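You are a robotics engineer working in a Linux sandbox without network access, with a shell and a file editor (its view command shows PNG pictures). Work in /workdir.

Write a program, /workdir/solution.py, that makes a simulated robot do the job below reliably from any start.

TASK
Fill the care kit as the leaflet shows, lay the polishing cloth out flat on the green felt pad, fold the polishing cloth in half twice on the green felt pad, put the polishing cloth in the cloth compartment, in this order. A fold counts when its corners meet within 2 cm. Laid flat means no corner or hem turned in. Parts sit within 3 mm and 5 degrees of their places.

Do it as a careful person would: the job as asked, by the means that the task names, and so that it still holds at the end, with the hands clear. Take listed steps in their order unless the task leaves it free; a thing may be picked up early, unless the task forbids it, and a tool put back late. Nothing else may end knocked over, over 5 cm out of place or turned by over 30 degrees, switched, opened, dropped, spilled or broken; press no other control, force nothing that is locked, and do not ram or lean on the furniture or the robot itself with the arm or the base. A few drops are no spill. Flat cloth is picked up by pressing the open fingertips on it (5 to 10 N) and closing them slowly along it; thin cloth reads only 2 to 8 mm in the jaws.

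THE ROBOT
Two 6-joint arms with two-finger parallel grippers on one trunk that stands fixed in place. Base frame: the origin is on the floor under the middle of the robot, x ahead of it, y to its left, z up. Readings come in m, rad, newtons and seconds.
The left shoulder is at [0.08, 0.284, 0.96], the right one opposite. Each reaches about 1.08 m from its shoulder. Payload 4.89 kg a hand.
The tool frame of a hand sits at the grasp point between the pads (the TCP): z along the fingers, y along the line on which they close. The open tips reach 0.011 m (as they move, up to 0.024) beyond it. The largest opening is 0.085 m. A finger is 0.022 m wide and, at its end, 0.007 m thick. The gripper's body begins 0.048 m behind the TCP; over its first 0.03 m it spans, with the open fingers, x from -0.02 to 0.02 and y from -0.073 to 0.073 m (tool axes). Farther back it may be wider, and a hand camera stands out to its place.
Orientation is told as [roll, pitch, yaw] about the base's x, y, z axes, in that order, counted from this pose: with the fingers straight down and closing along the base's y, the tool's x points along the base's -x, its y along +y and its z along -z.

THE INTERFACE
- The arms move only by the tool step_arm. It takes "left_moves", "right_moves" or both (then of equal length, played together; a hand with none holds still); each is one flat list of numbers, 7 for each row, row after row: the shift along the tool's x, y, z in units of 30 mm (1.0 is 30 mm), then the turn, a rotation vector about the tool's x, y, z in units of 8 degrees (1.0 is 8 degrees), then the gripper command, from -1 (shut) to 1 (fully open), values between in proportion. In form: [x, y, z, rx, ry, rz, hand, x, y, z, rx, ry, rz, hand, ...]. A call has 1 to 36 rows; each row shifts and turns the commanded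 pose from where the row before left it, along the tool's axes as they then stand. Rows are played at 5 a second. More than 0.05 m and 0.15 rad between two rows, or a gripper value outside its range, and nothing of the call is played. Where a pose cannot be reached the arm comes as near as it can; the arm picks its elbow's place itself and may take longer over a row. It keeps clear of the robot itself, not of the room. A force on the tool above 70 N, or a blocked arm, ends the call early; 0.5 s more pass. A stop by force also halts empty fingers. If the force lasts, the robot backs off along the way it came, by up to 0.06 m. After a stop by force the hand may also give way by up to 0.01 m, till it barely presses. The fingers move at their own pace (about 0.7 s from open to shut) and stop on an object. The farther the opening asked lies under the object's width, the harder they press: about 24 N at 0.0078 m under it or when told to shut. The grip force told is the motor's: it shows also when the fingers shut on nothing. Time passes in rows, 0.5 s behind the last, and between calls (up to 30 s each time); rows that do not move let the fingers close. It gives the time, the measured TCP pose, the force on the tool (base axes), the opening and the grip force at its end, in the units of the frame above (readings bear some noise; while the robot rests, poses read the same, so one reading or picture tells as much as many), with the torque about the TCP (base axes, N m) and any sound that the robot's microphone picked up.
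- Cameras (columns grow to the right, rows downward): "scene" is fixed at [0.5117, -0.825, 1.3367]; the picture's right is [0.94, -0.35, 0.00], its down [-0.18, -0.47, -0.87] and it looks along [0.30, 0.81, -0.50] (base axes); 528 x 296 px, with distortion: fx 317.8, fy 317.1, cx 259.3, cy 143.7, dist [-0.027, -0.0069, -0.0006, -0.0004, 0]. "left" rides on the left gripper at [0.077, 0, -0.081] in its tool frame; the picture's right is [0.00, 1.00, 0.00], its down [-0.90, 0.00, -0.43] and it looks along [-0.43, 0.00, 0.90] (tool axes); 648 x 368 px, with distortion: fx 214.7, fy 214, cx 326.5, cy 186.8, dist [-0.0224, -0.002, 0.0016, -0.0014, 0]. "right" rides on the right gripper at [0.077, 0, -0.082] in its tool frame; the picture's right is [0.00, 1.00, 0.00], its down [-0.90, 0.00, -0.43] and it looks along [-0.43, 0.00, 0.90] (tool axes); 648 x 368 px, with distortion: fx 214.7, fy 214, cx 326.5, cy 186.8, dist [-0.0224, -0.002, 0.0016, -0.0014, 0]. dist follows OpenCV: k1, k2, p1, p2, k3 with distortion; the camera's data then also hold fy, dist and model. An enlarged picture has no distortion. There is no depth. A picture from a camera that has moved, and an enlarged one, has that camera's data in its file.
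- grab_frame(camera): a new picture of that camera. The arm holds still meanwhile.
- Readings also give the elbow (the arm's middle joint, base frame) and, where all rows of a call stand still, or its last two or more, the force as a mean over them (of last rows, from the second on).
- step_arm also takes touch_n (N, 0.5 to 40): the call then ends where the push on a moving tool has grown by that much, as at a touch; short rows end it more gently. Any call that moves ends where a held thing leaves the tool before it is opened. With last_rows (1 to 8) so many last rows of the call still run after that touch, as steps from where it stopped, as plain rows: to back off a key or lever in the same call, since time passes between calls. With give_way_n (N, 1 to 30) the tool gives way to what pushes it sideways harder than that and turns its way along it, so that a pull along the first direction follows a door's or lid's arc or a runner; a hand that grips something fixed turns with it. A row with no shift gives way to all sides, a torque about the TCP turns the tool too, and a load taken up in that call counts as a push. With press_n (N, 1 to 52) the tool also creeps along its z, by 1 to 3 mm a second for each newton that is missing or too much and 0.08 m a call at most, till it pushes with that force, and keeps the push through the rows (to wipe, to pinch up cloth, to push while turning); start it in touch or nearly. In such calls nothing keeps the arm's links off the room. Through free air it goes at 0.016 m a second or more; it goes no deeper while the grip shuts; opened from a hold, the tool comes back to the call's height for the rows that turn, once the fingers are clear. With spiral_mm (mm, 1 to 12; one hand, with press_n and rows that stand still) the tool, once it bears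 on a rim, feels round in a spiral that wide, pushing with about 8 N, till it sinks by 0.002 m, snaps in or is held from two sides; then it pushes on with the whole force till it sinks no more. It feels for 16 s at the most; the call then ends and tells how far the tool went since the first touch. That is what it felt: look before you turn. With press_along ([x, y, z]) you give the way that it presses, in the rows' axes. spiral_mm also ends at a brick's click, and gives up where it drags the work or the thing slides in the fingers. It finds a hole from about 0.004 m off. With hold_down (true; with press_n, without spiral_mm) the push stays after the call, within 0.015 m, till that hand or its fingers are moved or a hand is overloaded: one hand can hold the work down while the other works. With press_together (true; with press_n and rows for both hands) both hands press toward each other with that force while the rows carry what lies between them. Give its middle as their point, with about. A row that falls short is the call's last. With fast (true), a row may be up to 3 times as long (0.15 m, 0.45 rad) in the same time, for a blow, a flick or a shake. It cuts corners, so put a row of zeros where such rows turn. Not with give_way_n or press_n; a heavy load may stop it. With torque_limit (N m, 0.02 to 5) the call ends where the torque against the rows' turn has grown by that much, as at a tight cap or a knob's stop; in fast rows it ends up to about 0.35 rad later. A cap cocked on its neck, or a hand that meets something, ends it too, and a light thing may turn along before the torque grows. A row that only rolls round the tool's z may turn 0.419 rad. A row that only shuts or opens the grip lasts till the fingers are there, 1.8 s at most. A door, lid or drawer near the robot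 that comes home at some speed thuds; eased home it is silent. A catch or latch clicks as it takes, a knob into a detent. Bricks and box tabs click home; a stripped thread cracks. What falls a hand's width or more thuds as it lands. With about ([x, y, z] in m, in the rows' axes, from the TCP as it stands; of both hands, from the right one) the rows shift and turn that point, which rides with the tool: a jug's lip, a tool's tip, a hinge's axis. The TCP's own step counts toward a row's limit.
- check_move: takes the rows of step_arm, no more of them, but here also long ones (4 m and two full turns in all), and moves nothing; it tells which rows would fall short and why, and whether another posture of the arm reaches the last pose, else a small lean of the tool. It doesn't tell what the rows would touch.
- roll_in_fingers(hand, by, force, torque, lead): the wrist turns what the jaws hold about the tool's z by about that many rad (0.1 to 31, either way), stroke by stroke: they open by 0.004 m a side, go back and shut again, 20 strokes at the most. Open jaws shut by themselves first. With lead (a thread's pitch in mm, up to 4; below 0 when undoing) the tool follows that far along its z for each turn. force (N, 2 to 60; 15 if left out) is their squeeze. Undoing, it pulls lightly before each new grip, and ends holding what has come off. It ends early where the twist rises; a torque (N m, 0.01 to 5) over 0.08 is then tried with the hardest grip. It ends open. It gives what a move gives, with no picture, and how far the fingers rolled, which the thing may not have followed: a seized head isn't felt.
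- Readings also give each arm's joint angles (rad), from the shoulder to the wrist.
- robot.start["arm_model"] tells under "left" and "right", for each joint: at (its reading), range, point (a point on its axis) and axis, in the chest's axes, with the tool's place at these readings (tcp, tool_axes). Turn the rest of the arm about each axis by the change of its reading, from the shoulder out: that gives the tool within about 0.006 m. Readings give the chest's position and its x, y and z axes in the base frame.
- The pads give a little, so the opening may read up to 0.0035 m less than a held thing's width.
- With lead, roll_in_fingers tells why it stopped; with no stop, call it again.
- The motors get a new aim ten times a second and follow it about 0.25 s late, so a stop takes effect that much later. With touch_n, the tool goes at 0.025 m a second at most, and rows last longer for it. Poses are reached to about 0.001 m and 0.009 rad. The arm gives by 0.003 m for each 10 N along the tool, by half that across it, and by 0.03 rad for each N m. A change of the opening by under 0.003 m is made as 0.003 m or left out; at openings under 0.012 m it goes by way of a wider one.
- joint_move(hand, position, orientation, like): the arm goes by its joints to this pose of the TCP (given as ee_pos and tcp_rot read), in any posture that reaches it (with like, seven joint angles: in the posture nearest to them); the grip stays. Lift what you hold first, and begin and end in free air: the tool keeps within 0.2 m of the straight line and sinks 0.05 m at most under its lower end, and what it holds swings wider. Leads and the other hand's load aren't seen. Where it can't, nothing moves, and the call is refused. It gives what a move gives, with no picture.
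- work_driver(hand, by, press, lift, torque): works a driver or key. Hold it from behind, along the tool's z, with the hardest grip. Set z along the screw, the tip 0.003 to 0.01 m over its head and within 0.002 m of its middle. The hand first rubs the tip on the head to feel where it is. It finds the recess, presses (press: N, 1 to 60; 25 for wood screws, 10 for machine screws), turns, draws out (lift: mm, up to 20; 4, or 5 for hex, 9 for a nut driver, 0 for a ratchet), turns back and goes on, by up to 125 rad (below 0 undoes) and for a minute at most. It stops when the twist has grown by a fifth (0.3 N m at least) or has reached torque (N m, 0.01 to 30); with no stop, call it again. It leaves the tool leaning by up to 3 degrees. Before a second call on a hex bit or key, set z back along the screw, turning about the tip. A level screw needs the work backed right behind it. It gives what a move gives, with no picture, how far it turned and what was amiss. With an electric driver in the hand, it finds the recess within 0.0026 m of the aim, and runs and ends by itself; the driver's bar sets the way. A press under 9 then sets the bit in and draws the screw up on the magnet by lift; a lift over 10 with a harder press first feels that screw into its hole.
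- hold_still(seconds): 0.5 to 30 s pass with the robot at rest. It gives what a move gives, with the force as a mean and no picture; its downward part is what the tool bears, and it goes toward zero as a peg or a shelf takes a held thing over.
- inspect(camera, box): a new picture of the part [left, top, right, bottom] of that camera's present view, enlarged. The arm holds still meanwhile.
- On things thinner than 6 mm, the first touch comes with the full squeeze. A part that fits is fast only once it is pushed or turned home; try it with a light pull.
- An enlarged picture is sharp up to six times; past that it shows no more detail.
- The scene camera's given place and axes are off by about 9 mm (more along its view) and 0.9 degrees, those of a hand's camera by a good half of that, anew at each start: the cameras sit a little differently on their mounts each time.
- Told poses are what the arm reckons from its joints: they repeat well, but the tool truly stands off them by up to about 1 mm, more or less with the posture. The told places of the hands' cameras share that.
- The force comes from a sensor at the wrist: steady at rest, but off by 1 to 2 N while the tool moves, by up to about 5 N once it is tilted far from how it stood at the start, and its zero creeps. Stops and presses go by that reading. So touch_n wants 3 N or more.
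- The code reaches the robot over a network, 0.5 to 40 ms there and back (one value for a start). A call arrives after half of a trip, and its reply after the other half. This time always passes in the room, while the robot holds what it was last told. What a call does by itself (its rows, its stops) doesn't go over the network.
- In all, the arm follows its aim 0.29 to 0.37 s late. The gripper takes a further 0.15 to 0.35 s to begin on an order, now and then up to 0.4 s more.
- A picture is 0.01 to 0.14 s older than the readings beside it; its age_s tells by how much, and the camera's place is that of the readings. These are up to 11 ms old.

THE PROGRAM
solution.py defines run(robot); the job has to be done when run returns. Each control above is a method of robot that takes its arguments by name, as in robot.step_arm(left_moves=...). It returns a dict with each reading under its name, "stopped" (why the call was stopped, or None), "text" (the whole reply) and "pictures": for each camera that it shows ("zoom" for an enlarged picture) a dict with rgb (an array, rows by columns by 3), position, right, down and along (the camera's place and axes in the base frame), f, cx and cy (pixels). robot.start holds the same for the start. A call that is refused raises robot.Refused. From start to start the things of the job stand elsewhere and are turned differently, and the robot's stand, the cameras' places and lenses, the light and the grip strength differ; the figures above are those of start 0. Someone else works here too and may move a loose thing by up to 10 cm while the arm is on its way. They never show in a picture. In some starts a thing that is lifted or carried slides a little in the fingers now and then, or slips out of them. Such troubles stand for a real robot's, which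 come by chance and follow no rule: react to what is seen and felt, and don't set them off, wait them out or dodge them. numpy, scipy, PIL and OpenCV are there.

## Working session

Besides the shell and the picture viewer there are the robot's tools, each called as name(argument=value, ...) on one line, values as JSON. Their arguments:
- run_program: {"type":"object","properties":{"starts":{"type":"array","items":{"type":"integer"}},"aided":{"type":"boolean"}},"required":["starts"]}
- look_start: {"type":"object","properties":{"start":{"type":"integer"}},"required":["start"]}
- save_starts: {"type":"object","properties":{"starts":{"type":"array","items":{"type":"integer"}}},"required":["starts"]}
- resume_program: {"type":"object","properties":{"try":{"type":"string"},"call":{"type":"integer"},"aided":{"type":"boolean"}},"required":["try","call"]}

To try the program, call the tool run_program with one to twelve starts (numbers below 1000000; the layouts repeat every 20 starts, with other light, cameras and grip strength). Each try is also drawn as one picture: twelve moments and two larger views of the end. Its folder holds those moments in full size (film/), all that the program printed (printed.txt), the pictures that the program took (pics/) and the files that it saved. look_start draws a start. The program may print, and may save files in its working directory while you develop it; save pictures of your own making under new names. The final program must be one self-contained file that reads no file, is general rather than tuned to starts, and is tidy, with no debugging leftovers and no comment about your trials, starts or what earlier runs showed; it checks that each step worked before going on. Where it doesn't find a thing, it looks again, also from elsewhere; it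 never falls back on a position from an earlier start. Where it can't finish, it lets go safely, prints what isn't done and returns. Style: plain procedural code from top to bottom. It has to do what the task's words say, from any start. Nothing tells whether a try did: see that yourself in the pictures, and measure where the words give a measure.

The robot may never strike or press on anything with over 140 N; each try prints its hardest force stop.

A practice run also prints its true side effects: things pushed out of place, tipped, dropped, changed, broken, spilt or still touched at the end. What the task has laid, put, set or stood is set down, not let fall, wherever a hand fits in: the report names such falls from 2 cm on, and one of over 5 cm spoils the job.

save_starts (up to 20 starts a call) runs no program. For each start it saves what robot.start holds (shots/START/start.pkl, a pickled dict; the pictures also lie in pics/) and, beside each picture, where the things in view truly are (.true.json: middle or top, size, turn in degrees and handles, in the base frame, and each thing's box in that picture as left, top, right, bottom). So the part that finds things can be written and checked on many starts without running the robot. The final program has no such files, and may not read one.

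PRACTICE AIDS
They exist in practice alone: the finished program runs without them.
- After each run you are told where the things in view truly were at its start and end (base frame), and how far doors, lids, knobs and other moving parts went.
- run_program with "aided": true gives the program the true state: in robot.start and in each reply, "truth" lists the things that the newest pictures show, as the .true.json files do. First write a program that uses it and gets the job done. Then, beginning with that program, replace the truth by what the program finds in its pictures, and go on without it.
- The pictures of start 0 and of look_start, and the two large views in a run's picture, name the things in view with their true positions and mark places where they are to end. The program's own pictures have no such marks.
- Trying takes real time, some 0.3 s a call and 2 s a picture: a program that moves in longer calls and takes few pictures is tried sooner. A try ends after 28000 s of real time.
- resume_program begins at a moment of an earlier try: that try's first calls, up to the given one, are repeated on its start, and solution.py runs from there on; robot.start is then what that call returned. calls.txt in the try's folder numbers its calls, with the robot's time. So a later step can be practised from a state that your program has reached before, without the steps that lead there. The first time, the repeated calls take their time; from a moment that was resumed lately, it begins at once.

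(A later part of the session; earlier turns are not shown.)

```bash
cd /workdir && cat src/00_head.py src/10_motion.py src/20_vision.py
```

```text
"""Fill the care kit, lay the polishing cloth flat, fold it twice and put it in its compartment."""
import cv2
import numpy as np
from scipy import ndimage
from scipy.spatial.transform import Rotation

HANDS = ("left", "right")
UP = np.array([0.0, 0.0, 1.0])
QUARTER = np.pi / 2

# What the robot knows at the moment: last readings, grip commands, camera corrections, things found.
S = {}


def vec(*values):
    return np.array(values, float)


def unit(v):
    return v / (np.linalg.norm(v) + 1e-12)


def heading(angle):
    return vec(np.cos(angle), np.sin(angle), 0)


def bearing(v):
    return float(np.arctan2(v[1], v[0]))


def wrap(angle, period=2 * np.pi):
    return (angle + period / 2) % period - period / 2


def turn(angle):
    return Rotation.from_rotvec([0, 0, angle]).as_matrix()


def at_height(p, z):
    return vec(p[0], p[1], z)


def apart(a, b):
    return float(np.hypot(a[0] - b[0], a[1] - b[1]))


# ---------------------------------------------------------------- moving the arms
#
# A pose is [x, y, z, yaw, lean x, lean y]: the place of the shut fingertips, the turn of the hand
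# about its fingers, and the way in which the fingers are tipped from straight down (rad).

FINGERS_DOWN = np.diag([-1.0, 1.0, -1.0])
TIP = 0.023
WIDEST = 0.085
LONGEST_STRETCH = 0.80


def pose(tip, yaw=0.0, lean=(0.0, 0.0)):
    return vec(tip[0], tip[1], tip[2], yaw, lean[0], lean[1])


def shifted(q, by):
    return q + np.r_[by, 0, 0, 0]


def tool_axes(q):
    return Rotation.from_rotvec([q[5], -q[4], 0]).as_matrix() @ turn(q[3]) @ FINGERS_DOWN


def tip_shortfall(width):
    """How far open fingertips stay behind the place of shut ones."""
    return 0.013 * (width / WIDEST) ** 2.7


def here(hand):
    axes = Rotation.from_euler("xyz", S["now"][hand + "_tcp_rot"]).as_matrix() @ FINGERS_DOWN
    tip = vec(*S["now"][hand + "_ee_pos"]) + TIP * axes[:, 2]
    lean = unit(axes[:2, 2]) * np.arccos(np.clip(-axes[2, 2], -1, 1))
    yaw = bearing((tool_axes(pose(tip, 0, lean)) @ FINGERS_DOWN).T @ -axes[:, 0])
    outward = arm_plane(hand, tip - 0.265 * axes[:, 2])
    return pose(tip, outward + wrap(yaw - outward), lean)


def opening(hand):
    return S["now"][hand + "_width"]


def arm_plane(hand, wrist):
    """Bearing of the plane in which the arm bends when its wrist is at this point."""
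    out = wrist - S["base"][hand]
    side = 0.134 if hand == "left" else -0.134
    return bearing(out) + np.arcsin(np.clip(side / np.hypot(out[0], out[1]), -1, 1))


def stretch(hand, q):
    """Distance that upper arm and forearm have to span for a pose."""
    along = tool_axes(q)[:, 2]
    wrist = q[:3] - 0.265 * along
    across = heading(arm_plane(hand, wrist) + QUARTER)
    span = wrist - 0.1 * unit(np.cross(along, across)) - S["base"][hand]
    return np.linalg.norm(span - across * (span @ across))


def reachable(hand, tip, yaw=0.0, lean=(0.0, 0.0)):
    """The pose, with the fingers tipped outward no more than the arm's reach demands."""
    outward = unit((tip - S["base"][hand])[:2])
    for extra in np.arange(0, 1.0, 0.02):
        q = pose(tip, yaw, np.add(lean, extra * outward))
        if stretch(hand, q) < LONGEST_STRETCH:
            break
    return q


def rows_between(a, b, count, width):
    rows = []
    points = [a + (b - a) * k / count for k in range(count + 1)]
    for p, q in zip(points, points[1:]):
        was, will = tool_axes(p), tool_axes(q)
        shift = was.T @ (q[:3] - TIP * will[:, 2] - p[:3] + TIP * was[:, 2])
        spin = Rotation.from_matrix(was.T @ will).as_rotvec()
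        grip = np.clip(2 * width / WIDEST - 1, -1, 1)
        rows.append([float(v) for v in (*shift / 0.03, *spin / np.radians(8), grip)])
    return rows


def follow(ways, step=0.04, widths=None, **options):
    """Play poses for one hand or, in step, for both. Returns whether the last ones were reached."""
    rows = {hand: [] for hand in ways}
    last = {hand: here(hand) for hand in ways}
    for k in range(len(next(iter(ways.values())))):
        count = 1
        for hand, way in ways.items():
            change = way[k] - last[hand]
            turning = abs(change[3]) + np.linalg.norm(change[4:])
            count = max(count, np.ceil(np.linalg.norm(change[:3]) / step), np.ceil(turning / 0.14))
        for hand, way in ways.items():
            if widths is not None:
                S["grip"][hand] = widths[k]
            rows[hand] += rows_between(last[hand], way[k], int(count), S["grip"][hand])
            last[hand] = way[k]
    for first in range(0, len(next(iter(rows.values()))), 36):
        moves = {hand + "_moves": sum(rows[hand][first:first + 36], []) for hand in ways}
        S["now"] = S["robot"].step_arm(**moves, **options)
        if S["now"]["stopped"] or "reach" in S["now"]["text"] or "would meet" in S["now"]["text"]:
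            break
    return not S["now"]["stopped"] and all(
        np.linalg.norm(here(hand)[:3] - last[hand][:3]) < 0.012 for hand in ways)


def move(hand, *way, step=0.04, width=None, **options):
    if width is not None:
        S["grip"][hand] = width
    return follow({hand: way}, step, **options)


def settle(hand, q):
    """Take out what the arm still lags behind a pose."""
    for _ in range(2):
        error = here(hand) - q
        if np.linalg.norm(error[:3]) > 0.0006 or np.abs(error[3:]).max() > 0.012:
            move(hand, q)


def set_grip(hands, width):
    follow({hand: [here(hand)] * 2 for hand in hands}, widths=[width] * 2)


def touched():
    return "as was asked" in (S["now"]["stopped"] or "")


def begin(robot):
    start = robot.start
    chest = vec(*start["chest position"])
    S.clear()
    S.update(robot=robot, now=start, grey={}, mount={}, grip={}, base={}, camera={})
    for hand in HANDS:
        S["mount"][hand] = np.zeros(6)
        S["grip"][hand] = opening(hand)
        S["base"][hand] = chest + start["arm_model"][hand]["point"][0]
        q, pic = here(hand), start["pictures"][hand]
        view = np.column_stack([pic["right"], pic["down"], pic["along"]])
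        S["camera"][hand] = (tool_axes(q).T @ (pic["position"] - q[:3]), tool_axes(q).T @ view)


# ---------------------------------------------------------------- pictures and geometry

# How far a hand camera may sit off its told place (m) and axes (rad).
MOUNT_SPREAD = vec(0.003, 0.003, 0.008, 0.006, 0.006, 0.006)

# Colours as ranges of log(red / green), log(green / blue) and log(brightness), against the table's grey.
TONES = {
    "felt": ((-2.0, -0.13), (-0.1, 0.6), (-1.0, 2.0)),
    "pine": ((-0.04, 0.22), (0.10, 0.50), (0.45, 3.0)),
    "beech": ((0.06, 0.32), (0.17, 0.48), (0.55, 3.0)),
    "cork": ((0.17, 0.42), (0.27, 0.60), (0.45, 3.0)),
    "yellow": ((-0.10, 0.30), (0.33, 3.0), (0.15, 3.0)),
    "brown": ((0.28, 1.00), (0.33, 2.0), (-0.3, 0.80)),
    "red": ((0.50, 2.00), (-0.02, 0.40), (-0.2, 2.0)),
    "black": ((-0.20, 0.25), (-0.20, 0.25), (-4.0, -0.36)),
    "table": ((-0.10, 0.12), (-0.10, 0.12), (-0.9, 0.45)),
}


def aimed(pic, mount):
    """The picture with its camera's place and axes corrected by a mount error."""
    axes = np.column_stack([pic["right"], pic["down"], pic["along"]])
    focal = vec(pic["f"], pic.get("fy", pic["f"]))
    return dict(pic, eye=pic["position"] + axes @ mount[:3], focal=focal,
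                axes=axes @ Rotation.from_rotvec(mount[3:]).as_matrix())


def distorted(pic, xy):
    k1, k2, p1, p2, k3 = pic.get("dist", (0, 0, 0, 0, 0))
    x, y = xy[..., 0], xy[..., 1]
    r2 = np.minimum(x * x + y * y, 4.0)
    k = 1 + r2 * (k1 + r2 * (k2 + r2 * k3))
    return np.stack([x * k + 2 * p1 * x * y + p2 * (r2 + 2 * x * x),
                     y * k + 2 * p2 * x * y + p1 * (r2 + 2 * y * y)], -1)


def project(pic, points):
    local = (points - pic["eye"]) @ pic["axes"]
    xy = local[..., :2] / np.maximum(local[..., 2:], 1e-3)
    return distorted(pic, xy) * pic["focal"] + (pic["cx"], pic["cy"])


def rays(pic, pixels):
    seen = (np.asarray(pixels, float) - (pic["cx"], pic["cy"])) / pic["focal"]
    xy = seen
    for _ in range(6):
        xy = xy + seen - distorted(pic, xy)
    return np.concatenate([xy, np.ones_like(xy[..., :1])], -1) @ pic["axes"].T


def on_level(pic, pixels, z):
    """Where the lines of sight through these pixels meet the height z."""
    ray = rays(pic, pixels)
    return pic["eye"] + ray * ((z - pic["eye"][2]) / np.minimum(ray[..., 2], -1e-3))[..., None]


def sample(pic, image, points):
    pixels = project(pic, points).astype(np.float32)
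    flat = pixels.reshape(-1, pixels.shape[-2], 2)
    values = cv2.remap(image, flat[..., 0], flat[..., 1], cv2.INTER_LINEAR)
    return values.reshape(pixels.shape[:-1] + image.shape[2:])


def grid(centre, half, z, cell):
    """Points of a level square; rows run along x and columns along y."""
    steps = np.arange(-round(half / cell), round(half / cell) + 1) * cell
    x, y = np.meshgrid(centre[0] + steps, centre[1] + steps, indexing="ij")
    return np.stack([x, y, np.full_like(x, z)], -1)


def box_corners(low, high):
    return np.array([(x, y, z) for x in (low[0], high[0]) for y in (low[1], high[1]) for z in (low[2], high[2])])


def blot(pic, mask, points):
    pixels = np.clip(project(pic, points), -5000, 5000)
    cv2.fillConvexPoly(mask, cv2.convexHull(np.round(pixels).astype(np.int32)), 0)


def prepared(pic, hand, q, width):
    """A hand camera's picture, with a mask of what the hand's own fingers leave free."""
    pic = aimed(pic, S["mount"][hand])
    free = np.ones(pic["rgb"].shape[:2], np.float32)
    end, half = 0.003 - tip_shortfall(width), width / 2
    pieces = [box_corners((-0.014, half - 0.003, end - 0.042), (0.014, half + 0.016, end)),
              box_corners((-0.017, half - 0.003, end - 0.060), (0.017, half + 0.030, end - 0.030)),
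              box_corners((-0.023, 0.4 * half, -0.090), (0.023, 0.5 * half + 0.056, end - 0.052)),
              box_corners((-0.023, 0, -0.100), (0.023, 0.050, -0.066))]
    for piece in pieces:
        for side in (1, -1):
            blot(pic, free, q[:3] + (piece * (1, side, 1)) @ tool_axes(q).T)
    colour = cv2.GaussianBlur(pic["rgb"].astype(np.float32), (0, 0), 0.7) + 4
    light = colour.mean(-1)
    dim = (free > 0) & (light > 30) & (light < 140)
    if hand not in S["grey"]:
        plain = dim & (np.ptp(colour, axis=-1) < 0.3 * light) & (colour[..., 1] < 1.12 * colour[..., 0])
        S["grey"][hand] = np.median(colour[plain], 0)
    relative = np.log(colour / S["grey"][hand])
    tones = np.dstack([relative[..., 0] - relative[..., 1], relative[..., 1] - relative[..., 2], relative.max(-1)])
    plain = dim & (np.abs(tones[..., :2]).max(-1) < 0.08)
    level = np.median(tones[..., 2][plain]) if plain.mean() > 0.03 else 0.0
    tones[..., 2] -= level
    balanced = np.exp(relative - level).astype(np.float32)
    return dict(pic, free=free, tones=tones.astype(np.float32), balanced=balanced, hand=hand)


def likeness(pic, tone):
    """For each pixel, from 0 to 1, how well it has this colour."""
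    low, high = np.transpose(TONES[tone])
    inside = np.minimum(pic["tones"] - low, high - pic["tones"]) / (0.06, 0.08, 0.2)
    return np.clip(inside.min(-1) + 0.5, 0, 1).astype(np.float32)


def mix(pic, red, green, blue):
    return pic["balanced"] @ np.float32((red, green, blue))


def look(hand, at=None, size=None):
    """A picture from a hand; with a point and a size (m), an enlarged one of that place."""
    if at is None:
        pic = S["robot"].grab_frame(camera=hand)["pictures"][hand]
    else:
        q = here(hand)
        axes = tool_axes(q)
        eye, view = S["camera"][hand]
        camera = dict(S["robot"].start["pictures"][hand], position=q[:3] + axes @ eye)
        camera.update(zip(("right", "down", "along"), (axes @ view).T))
        camera = aimed(camera, S["mount"][hand])
        rows, columns = camera["rgb"].shape[:2]
        rim = project(camera, at + size / 2 * np.array([heading(a) for a in np.arange(8) * np.pi / 4]))
        low = np.clip(rim.min(0), 0, (columns - 60, rows - 40))
        high = np.clip(rim.max(0), low + (60, 40), (columns, rows))
        pic = S["robot"].inspect(camera=hand, box=[int(v) for v in (*low, *high)])["pictures"]["zoom"]
    return prepared(pic, hand, here(hand), opening(hand))


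def plan_view(pics, tone, centre, half, heights, cell):
    """Map of where a colour stands at these heights, and of how many pictures see each place."""
    total = seen = 0.0
    for pic in pics:
        image = np.dstack([likeness(pic, tone) * pic["free"], pic["free"]])
        for z in heights:
            layer = sample(pic, image, grid(centre, half, z, cell))
            total, seen = total + layer[..., 0], seen + layer[..., 1]
    return total / np.maximum(seen, 0.5), seen / len(heights)


def best_match(plan, centre, cell, size, yaws, border, allowed=None):
    """Where a disc (size: diameter) or rectangle (size: two sides) stands out best on a map."""
    reach = int((np.linalg.norm(size) / 2 + border) / cell) + 2
    local = grid((0, 0), reach * cell, 0, cell)
    best = (-1.0, None, 0.0)
    for yaw in yaws:
        if np.size(size) == 1:
            beyond = np.linalg.norm(local, axis=-1) - size / 2
        else:
            beyond = (np.abs(local @ turn(yaw))[..., :2] - np.divide(size, 2)).max(-1)
        inside, ring = beyond < 0, (beyond > 0) & (beyond < border)
        kernel = (inside / inside.sum() - ring / ring.sum()).astype(np.float32)
        score = cv2.filter2D(plan.astype(np.float32), -1, kernel, borderType=cv2.BORDER_CONSTANT)
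        if allowed is not None:
            score[~allowed] = -1
        index = np.unravel_index(score.argmax(), score.shape)
        if score[index] > best[0]:
            best = (float(score[index]), centre[:2] + (vec(*index) - plan.shape[0] // 2) * cell, yaw)
    return best


def snap(pic, image, points, normals, reach):
    """Along each normal, the offset at which the image falls most steeply, and by how much."""
    offsets = np.linspace(-reach, reach, 41)
    lines = points[:, None] + offsets[None, :, None] * normals[:, None]
    profile = sample(pic, image, lines)
    pixel = np.linalg.norm(points - pic["eye"], axis=1).mean() / pic["focal"][0]
    slope = -ndimage.gaussian_filter1d(profile, max(1.0, 0.7 * pixel / (reach / 20)), order=1, mode="nearest")
    best = np.clip(slope.argmax(1), 1, 39)
    index = np.arange(len(points))
    before, peak, after = slope[index, best - 1], slope[index, best], slope[index, best + 1]
    fine = np.clip(0.5 * (before - after) / np.minimum(before - 2 * peak + after, -1e-9), -1, 1)
    span = int(np.clip(2.5 * pixel / (reach / 20), 4, 15))
    fall = profile[index, np.maximum(best - span, 0)] - profile[index, np.minimum(best + span, 40)]
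    usable = (sample(pic, pic["free"], lines).min(1) > 0.99) & (best > 1) & (best < 39)
    return offsets[best] + fine * reach / 20, np.where(usable, fall, 0.0)


def rectangle_edges(centre, size, z, spacing=0.008, margin=0.004):
    """Points along a level rectangle, with their outward normals."""
    points, normals = [], []
    for k in range(4):
        out, along = heading(k * QUARTER), heading((k + 1) * QUARTER)
        half = size[(k + 1) % 2] / 2 - margin
        for t in np.linspace(-half, half, int(2 * half / spacing) + 2):
            points.append(at_height(centre, z) + out * size[k % 2] / 2 + along * t)
            normals.append(out)
    return np.array(points), np.array(normals)


def circle_edges(centre, diameter, z, count=24):
    normals = np.array([heading(a) for a in np.arange(count) * 2 * np.pi / count])
    return at_height(centre, z) + normals * diameter / 2, normals


def placed(place, points):
    """Points of a thing that stands at place = [x, y, z, yaw], in the base frame."""
    return place[:3] + points @ turn(place[3]).T


def block_outline(pic, place, size, spacing=0.008):
    """The edges of a block that stand out against the table: its top's far ones and its foot's near ones."""
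    points, normals = rectangle_edges((0, 0), size, size[2], spacing)
    facing = ((pic["eye"] - placed(place, points)) * (normals @ turn(place[3]).T)).sum(1) > 0
    points[facing, 2] = 0
    return points, normals


def fit_edges(pics, place, model, reaches, free=(0, 1, 3), calibrate=False):
    """Move a thing's model till its edges lie on those in the pictures.

    model(pic, place) lists (image, points, normals, least fall) in the thing's own frame. With
    calibrate, the camera's mount error is fitted as well. Returns the place and the share of
    the edge points that were met.
    """
    place, free, hand = np.array(place, float), list(free), pics[0]["hand"]
    mount, met = S["mount"][hand], 0.0
    for reach in reaches:
        found, asked = [], 0
        for pic in pics:
            pic = aimed(pic, mount)
            for image, points, normals, least in model(pic, place):
                world, outward = placed(place, points), normals @ turn(place[3]).T
                offset, fall = snap(pic, image, world, outward, reach)
                good = fall > least
                asked += (sample(pic, pic["free"], world[None])[0] > 0.99).sum()
                pixels = project(pic, world + offset[:, None] * outward)
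                found.append((pic, points[good], normals[good], pixels[good]))
        if sum(len(f[1]) for f in found) < 8:
            return place, 0.0

        def misfit(x):
            trial = place.copy()
            trial[free] = x[:len(free)]
            out = []
            for pic, points, normals, pixels in found:
                world = placed(trial, points)
                seen = on_level(aimed(pic, x[len(free):] if calibrate else mount), pixels, world[:, 2])
                out.append(((seen - world) * (normals @ turn(trial[3]).T)).sum(1))
            return np.concatenate(out)

        x = np.r_[place[free], mount] if calibrate else place[free]
        prior = np.r_[np.zeros(len(free)), 0.0015 / MOUNT_SPREAD][:len(x)]
        error = misfit(x)
        slopes = np.column_stack([(misfit(x + 1e-4 * e) - error) / 1e-4 for e in np.eye(len(x))])
        change = np.zeros(len(x))
        for scale in np.geomspace(reach, max(reach / 8, 0.0005), 8):
            weight = 1 / (1 + ((error + slopes @ change) / scale) ** 2) ** 2
            normal = slopes.T @ (slopes * weight[:, None]) + np.diag(prior ** 2 + 1e-6)
            change = -np.linalg.solve(normal, slopes.T @ (weight * error) + prior ** 2 * x)
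        x = x + change
        place[free] = x[:len(free)]
        mount = x[len(free):] if calibrate else mount
        met = (np.abs(misfit(x)) < 0.0012).sum() / max(asked, 1)
    S["mount"][hand] = mount
    return place, met
```

```bash
cd /workdir && cat src/30_find.py dev/dbg.py dev/off.py dev/d1.py dev/t4.py
```

```text
# ---------------------------------------------------------------- the pad, the tray and the parts

PAD_SIZE = (0.346, 0.346, 0.003)
TRAY_SIZE = (0.202, 0.342, 0.034)
TRAY_FLOOR = 0.006
TRAY_PLATE = 0.022
TRAY_WALL = 0.006
COMPARTMENT = vec(0, 0.07, TRAY_FLOOR)
PLAY = 0.002

# The parts in the leaflet's order. size: diameter or sides; rim: height at which that outline shows
# from above; hold: height of the fingertips on the part; width: what the jaws then close on.
PARTS = {
    "wax tin": dict(size=0.056, height=0.031, rim=0.031, hold=0.019, width=0.056, tone="yellow"),
    "cork block": dict(size=(0.080, 0.050), height=0.030, rim=0.030, hold=0.019, width=0.050, tone="cork"),
    "wax brush": dict(size=0.044, height=0.060, rim=0.032, hold=0.041, width=0.028, tone="beech"),
    "oil bottle": dict(size=0.034, height=0.091, rim=0.061, hold=0.040, width=0.034, tone="brown"),
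    "red wax stick": dict(size=0.018, height=0.062, rim=0.052, hold=0.034, width=0.018, tone="red"),
    "yellow wax stick": dict(size=0.018, height=0.062, rim=0.052, hold=0.034, width=0.018, tone="yellow"),
    "black wax stick": dict(size=0.018, height=0.062, rim=0.052, hold=0.034, width=0.018, tone="black"),
}

# The pockets in the tray's own frame.
POCKETS = {
    "wax tin": (0.058, -0.070), "cork block": (-0.030, -0.068), "wax brush": (0.060, -0.135),
    "oil bottle": (0.004, -0.135), "red wax stick": (-0.076, -0.151),
    "yellow wax stick": (-0.076, -0.113), "black wax stick": (-0.043, -0.132),
}


def outline(size, z, centre=(0, 0)):
    if np.size(size) == 1:
        return circle_edges(centre, size, z, 32)
    return rectangle_edges(centre, size, z, spacing=0.006)


def pad_model(pic, place):
    return [(mix(pic, -1, 1, 0), *block_outline(pic, place, PAD_SIZE), 0.08)]


def tray_model(pic, place):
    wood = mix(pic, 1, 0, 0)
    edges = [(wood, *block_outline(pic, place, TRAY_SIZE), 0.3)]
    for name, centre in S["pockets"].items():
        if name not in S["packed"]:
            edges.append((-wood, *outline(np.add(PARTS[name]["size"], PLAY), TRAY_PLATE, centre), 0.09))
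    return edges


def find_pad(pic, table):
    """The pad's place, from one picture; its known size tells the table's height."""
    centre, cell = pic["eye"][:2] + (0.2, 0), 0.004
    for _ in range(2):
        plan = plan_view([pic], "felt", centre, 0.6, [table], cell)[0]
        score, spot, yaw = best_match(plan, centre, cell, PAD_SIZE[:2], np.radians(range(-30, 31, 3)), 0.03)
        if score < 0.55:
            return None
        place, met = fit_edges([pic], vec(*spot, table, yaw), pad_model, (0.02, 0.01, 0.005), (0, 1, 2, 3))
        table = place[2]
    return place if met > 0.35 else None


def find_front_edge(pics, pad):
    """The x of the table's front edge before the pad."""
    ahead = np.arange(0.008, 0.2, 0.001)
    lines = np.array([[(pad[0] - PAD_SIZE[0] / 2 - a, pad[1] + y, pad[2]) for a in ahead]
                      for y in np.linspace(-0.15, 0.15, 31)])
    ends = []
    for pic in pics:
        off = (sample(pic, likeness(pic, "table"), lines) < 0.5) & (sample(pic, pic["free"], lines) > 0.99)
        off = ndimage.binary_opening(off, np.ones((1, 5)))
        ends += list(ahead[off.argmax(1)][off.any(1)])
    return pad[0] - PAD_SIZE[0] / 2 - np.median(ends) if len(ends) > 8 else None


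def find_tray(pics, near, half):
    cell, z = 0.003, S["table"] + TRAY_SIZE[2]
    plan, seen = plan_view(pics, "pine", near, half + 0.22, [z], cell)
    plan[seen < 0.3] = 0.4
    allowed = np.abs(grid((0, 0), half + 0.22, 0, cell)).max(-1) < half
    score, spot, yaw = best_match(plan, near, cell, TRAY_SIZE[:2], np.radians(range(-45, 46, 3)), 0.02, allowed)
    fits = [fit_edges(pics, vec(*spot, S["table"], yaw + flip), tray_model, (0.016, 0.008, 0.004, 0.003))
            for flip in (0, np.pi)]
    place, met = max(fits, key=lambda fit: fit[1])
    return place if score > 0.3 and met > 0.3 else None


def part_points(name, place, margin=0.0):
    """Points on the surface of a part that stands at a place."""
    part = PARTS[name]
    levels = np.linspace(0, part["height"], int(part["height"] / 0.012) + 2)
    return placed(place, np.concatenate([outline(np.add(part["size"], 2 * margin), z)[0] for z in levels]))


def without(pics, shapes):
    """The pictures with these convex things masked out."""
    pics = [dict(pic, free=pic["free"].copy()) for pic in pics]
    for pic in pics:
        for points in shapes:
            blot(pic, pic["free"], points)
    return pics


def tray_points(margin=0.0):
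    half = np.divide(TRAY_SIZE, 2) + margin
    return placed(S["tray"], box_corners((-half[0], -half[1], 0), (half[0], half[1], TRAY_SIZE[2])))


def foot_height(spot):
    on_pad = np.abs((at_height(spot, 0) - S["pad"][:3]) @ turn(S["pad"][3]))[:2].max() < PAD_SIZE[0] / 2
    return S["table"] + on_pad * PAD_SIZE[2]


def match_part(pics, name, centre, half, foot, cell=0.002):
    """The best place for an upright part near a point, and how well it stands out there."""
    part = PARTS[name]
    slim = np.max(part["size"]) < 0.02
    heights = (0.012, 0.024, 0.036, 0.048) if slim else (part["rim"],)
    span = half + np.max(part["size"])
    plan = plan_view(pics, part["tone"], centre, span, foot + vec(*heights), cell)[0]
    cells = grid(centre, span, 0, cell)
    allowed = (cells[..., 0] > S["edge"]) & (np.abs(cells[..., :2] - centre[:2]).max(-1) <= half)
    yaws = [0.0] if np.size(part["size"]) == 1 else np.radians(range(-90, 90, 6))
    score, spot, yaw = best_match(plan, centre, cell, part["size"], yaws, 0.008, allowed)
    return score, None if spot is None else vec(*spot, foot, yaw)


def part_model(name):
    part = PARTS[name]
    weights = {"black": (-1, -1, -1), "red": (2, -2, 0)}.get(part["tone"], (1, 0, -1))
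    return lambda pic, place: [(mix(pic, *weights), *outline(part["size"], part["rim"]), 0.15)]


def fit_part(pic, name, place):
    free = (0, 1) if np.size(PARTS[name]["size"]) == 1 else (0, 1, 3)
    return fit_edges([pic], place, part_model(name), (0.005, 0.003, 0.002), free)


def spot_parts(pics, centre, half):
    """Note where the loose parts stand, the large ones first so that they are not taken for small ones."""
    shapes = [tray_points(0.004)] + [part_points(name, pocket_place(name), 0.003) for name in S["packed"]]
    scores = {}
    for name in PARTS:
        if name not in S["packed"]:
            scores[name], place = match_part(without(pics, shapes), name, centre, half, S["table"])
            if scores[name] > LEAST_MATCH[PARTS[name]["tone"]]:
                S["loose"][name] = vec(*place[:2], foot_height(place), place[3])
            if name in S["loose"]:
                shapes.append(part_points(name, S["loose"][name], 0.003))
    return scores


def pocket_place(name):
    return vec(*placed(S["tray"], vec(*S["pockets"][name], TRAY_FLOOR)), S["tray"][3])


LEAST_MATCH = {k: 0.0 for k in TONES}

# ---- dev helpers
import pickle, time
def truth(r=None): return {t['name']:t for t in (r or S['now'])['truth']}
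def rec(name,hand,box=None):
    r=S['robot'].inspect(camera=hand,box=box) if box else S['robot'].grab_frame(camera=hand)
    pic=dict(list(r['pictures'].values())[0]); pic['hand']=hand
    if hand in HANDS: pic['q']=here(hand); pic['width']=opening(hand)
    pic['truth']=r.get('truth'); pickle.dump(pic,open(name+'.pkl','wb')); return pic
def brief(tag,h):
    r=S['now']; print(f"{tag:10s} t={r['t']:.1f} q={np.round(here(h),4).tolist()} F={r[h+'_wrist_force']} w={r[h+'_width']} ff={r[h+'_finger_force']}",(r['stopped'] or '')[:70], [l[:150] for l in r['text'].split('\n') if not l.startswith(('chest','left joints','right joints','left_','right_','t:','stopped'))])
import sys,glob,pickle,os
for f in sorted(glob.glob('/workdir/src/*.py')): exec(compile(open(f).read(),f,'exec'))
np.set_printoptions(precision=4,suppress=True,linewidth=200)
S["grey"]={}; S["mount"]={h:np.zeros(6) for h in HANDS}
def L(d,n):
    p=pickle.load(open(f'{d}/{n}.pkl','rb')); return prepared(p,p['hand'],p['q'],p['width'])
def TR(d):
    s=int(d.split('start')[1])%20; import json; T={}
    for f in glob.glob(f'/workdir/shots/{s}/pics/*.true.json'): T.update({t['name']:t for t in json.load(open(f))['things']})
    for f in glob.glob(d+'/p_*.pkl'): T.update({t['name']:t for t in pickle.load(open(f,'rb'))['truth'] or []})
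    return T
def show(ims,cols,W=None,out='v/a.png'):
    ims=[np.clip(i,0,255).astype(np.uint8) for i in ims]; ims=[i if i.ndim==3 else np.dstack([i]*3) for i in ims]
    W=W or 1400//cols; H=int(W*ims[0].shape[0]/ims[0].shape[1]); ims=[cv2.resize(i,(W,H),interpolation=cv2.INTER_AREA) for i in ims]
    while len(ims)%cols: ims.append(ims[0]*0)
    cv2.imwrite(out,np.vstack([np.hstack(ims[i:i+cols]) for i in range(0,len(ims),cols)])[...,::-1])
def tv(pic,c,half,z,cell=0.001,image=None):
    return np.ascontiguousarray(sample(pic,pic['rgb'] if image is None else image,grid(c,half,z,cell))[::-1,::-1])
DS=sorted(glob.glob('runs/03[23]_start*'))
def run(robot):
    begin(robot); t0=time.time(); T=truth(); P=vec(*T['green felt pad']['top'])
    r=rec('r0','right'); T.update({t['name']:t for t in r['truth']})
    C=P+vec(0.067,-0.385,0)
    L=lambda x,y,z,yaw=0,lean=(0,0): reachable('left',P+vec(x,y,z),yaw,lean)
    R=lambda x,y,z,yaw=0,lean=(0,0): reachable('right',C+vec(x,y,z),yaw,lean)
    views=[(L(-0.06,0,0.24),R(-0.17,-0.08,0.22,0,(-0.25,0))),
           (L(-0.04,0.02,0.22,1.4),R(-0.03,-0.10,0.13,1.4)),
           (L(-0.08,0.1,0.12,0,(0.5,0)),R(0.03,-0.12,0.17,0,(0.9,0))),
           (L(-0.04,0,0.22,-1.7),R(-0.03,-0.13,0.13,-1.4))]
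    for k,(a,b) in enumerate(views):
        if not follow({'left':[a],'right':[b]}): brief('bad','left'); brief('bad','right')
        rec(f'L{k}','left'); r=rec(f'R{k}','right'); T.update({t['name']:t for t in r['truth']})
        if k==0: rec('Z0','right',[116,30,536,270])
        if k==2: rec('leaf','right',[206,110,446,250])
    h=vec(*truth(S['robot'].grab_frame(camera='left')).get('polishing cloth',T.get('polishing cloth'))['centre'])
    first=True
    for n in ['wax tin','cork block','wax brush','oil bottle','red wax stick','yellow wax stick','black wax stick']:
        c=T[n]['centre']; q=reachable('right',vec(c[0]+0.06,c[1],0.86))
        if first: follow({'left':[reachable('left',at_height(h,0.88))],'right':[q]}); rec('heap','left',[186,40,466,260])
        else: move('right',q)
        first=False; rec('p_'+n.replace(' ','_'),'right',[226,30,426,190])
    print(time.time()-t0)
exec(open('dev/off.py').read())
import time
for d in DS:
    T=TR(d); P=vec(*T['green felt pad']['top']); C=P+vec(0.067,-0.385,0); s=int(d[-2:])%20
    S.update(grey={},mount={h:np.zeros(6) for h in HANDS},packed=[],loose={},pockets=POCKETS,table=0.74,base={'left':vec(.06,.42,.96),'right':vec(.06,-.42,.96)})
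    t0=time.time(); S['now']=r=pickle.load(open(f'shots/{s}/start.pkl','rb'))
    p=prepared(r['pictures']['left'],'left',here('left'),0.085); pad=find_pad(p,0.75); S['grey']={}
    pics=[L(d,f'L{k}') for k in range(4)]; pl,met=fit_edges(pics,[*pad[:2],0.74,pad[3]],pad_model,[0.02,0.008,0.004],(0,1,3),True); S['pad']=pl
    pics=[L(d,f'L{k}') for k in range(4)]; S['edge']=find_front_edge(pics,pl)
    tr=find_tray([L(d,'R0')],P+[0,-0.3,0],0.3); t1=time.time()
    print(d[-2:],'pad',np.round((pad-[*P[:2],0.74,0])*1000),round(met,2),'edge',round((S['edge']-P[0]+0.2)*1000,1),'tray',np.round((tr-[*C[:2],0.74,0])*1000),round(t1-t0,1))
    S['tray'],met=fit_edges([L(d,f'R{k}') for k in range(4)],tr,tray_model,[0.016,0.008,0.004,0.003],(0,1,3),True)
    pickle.dump({k:S[k] for k in ('grey','mount','pad','edge','tray')},open(d+'/cal.pk','wb'))
    sc=spot_parts([L(d,'R0')],C+[-0.1,-0.08,0],0.42)
    print('   ',' '.join(f"{sc[n]:.2f}/{apart(S['loose'][n],T[n]['centre'])*1000:.0f}" for n in PARTS),round(time.time()-t1,1),end=' | ')
    for n in PARTS:
        p=L(d,'p_'+n.replace(' ','_')); c=vec(*T[n]['centre']); s2,pl=match_part([p],n,c+[0.01,0.005,0],0.03,0.74,0.001); pl,met=fit_part(p,n,pl)
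        print(f"{s2:.2f} {met:.1f} {(pl[0]-c[0])*1000:.1f},{(pl[1]-c[1])*1000:.1f}"+(f" y{np.degrees(wrap(pl[3]-np.radians(T[n]['yaw']+90),np.pi)):.1f}" if 'cork' in n else ''),end='; ')
    print()
```

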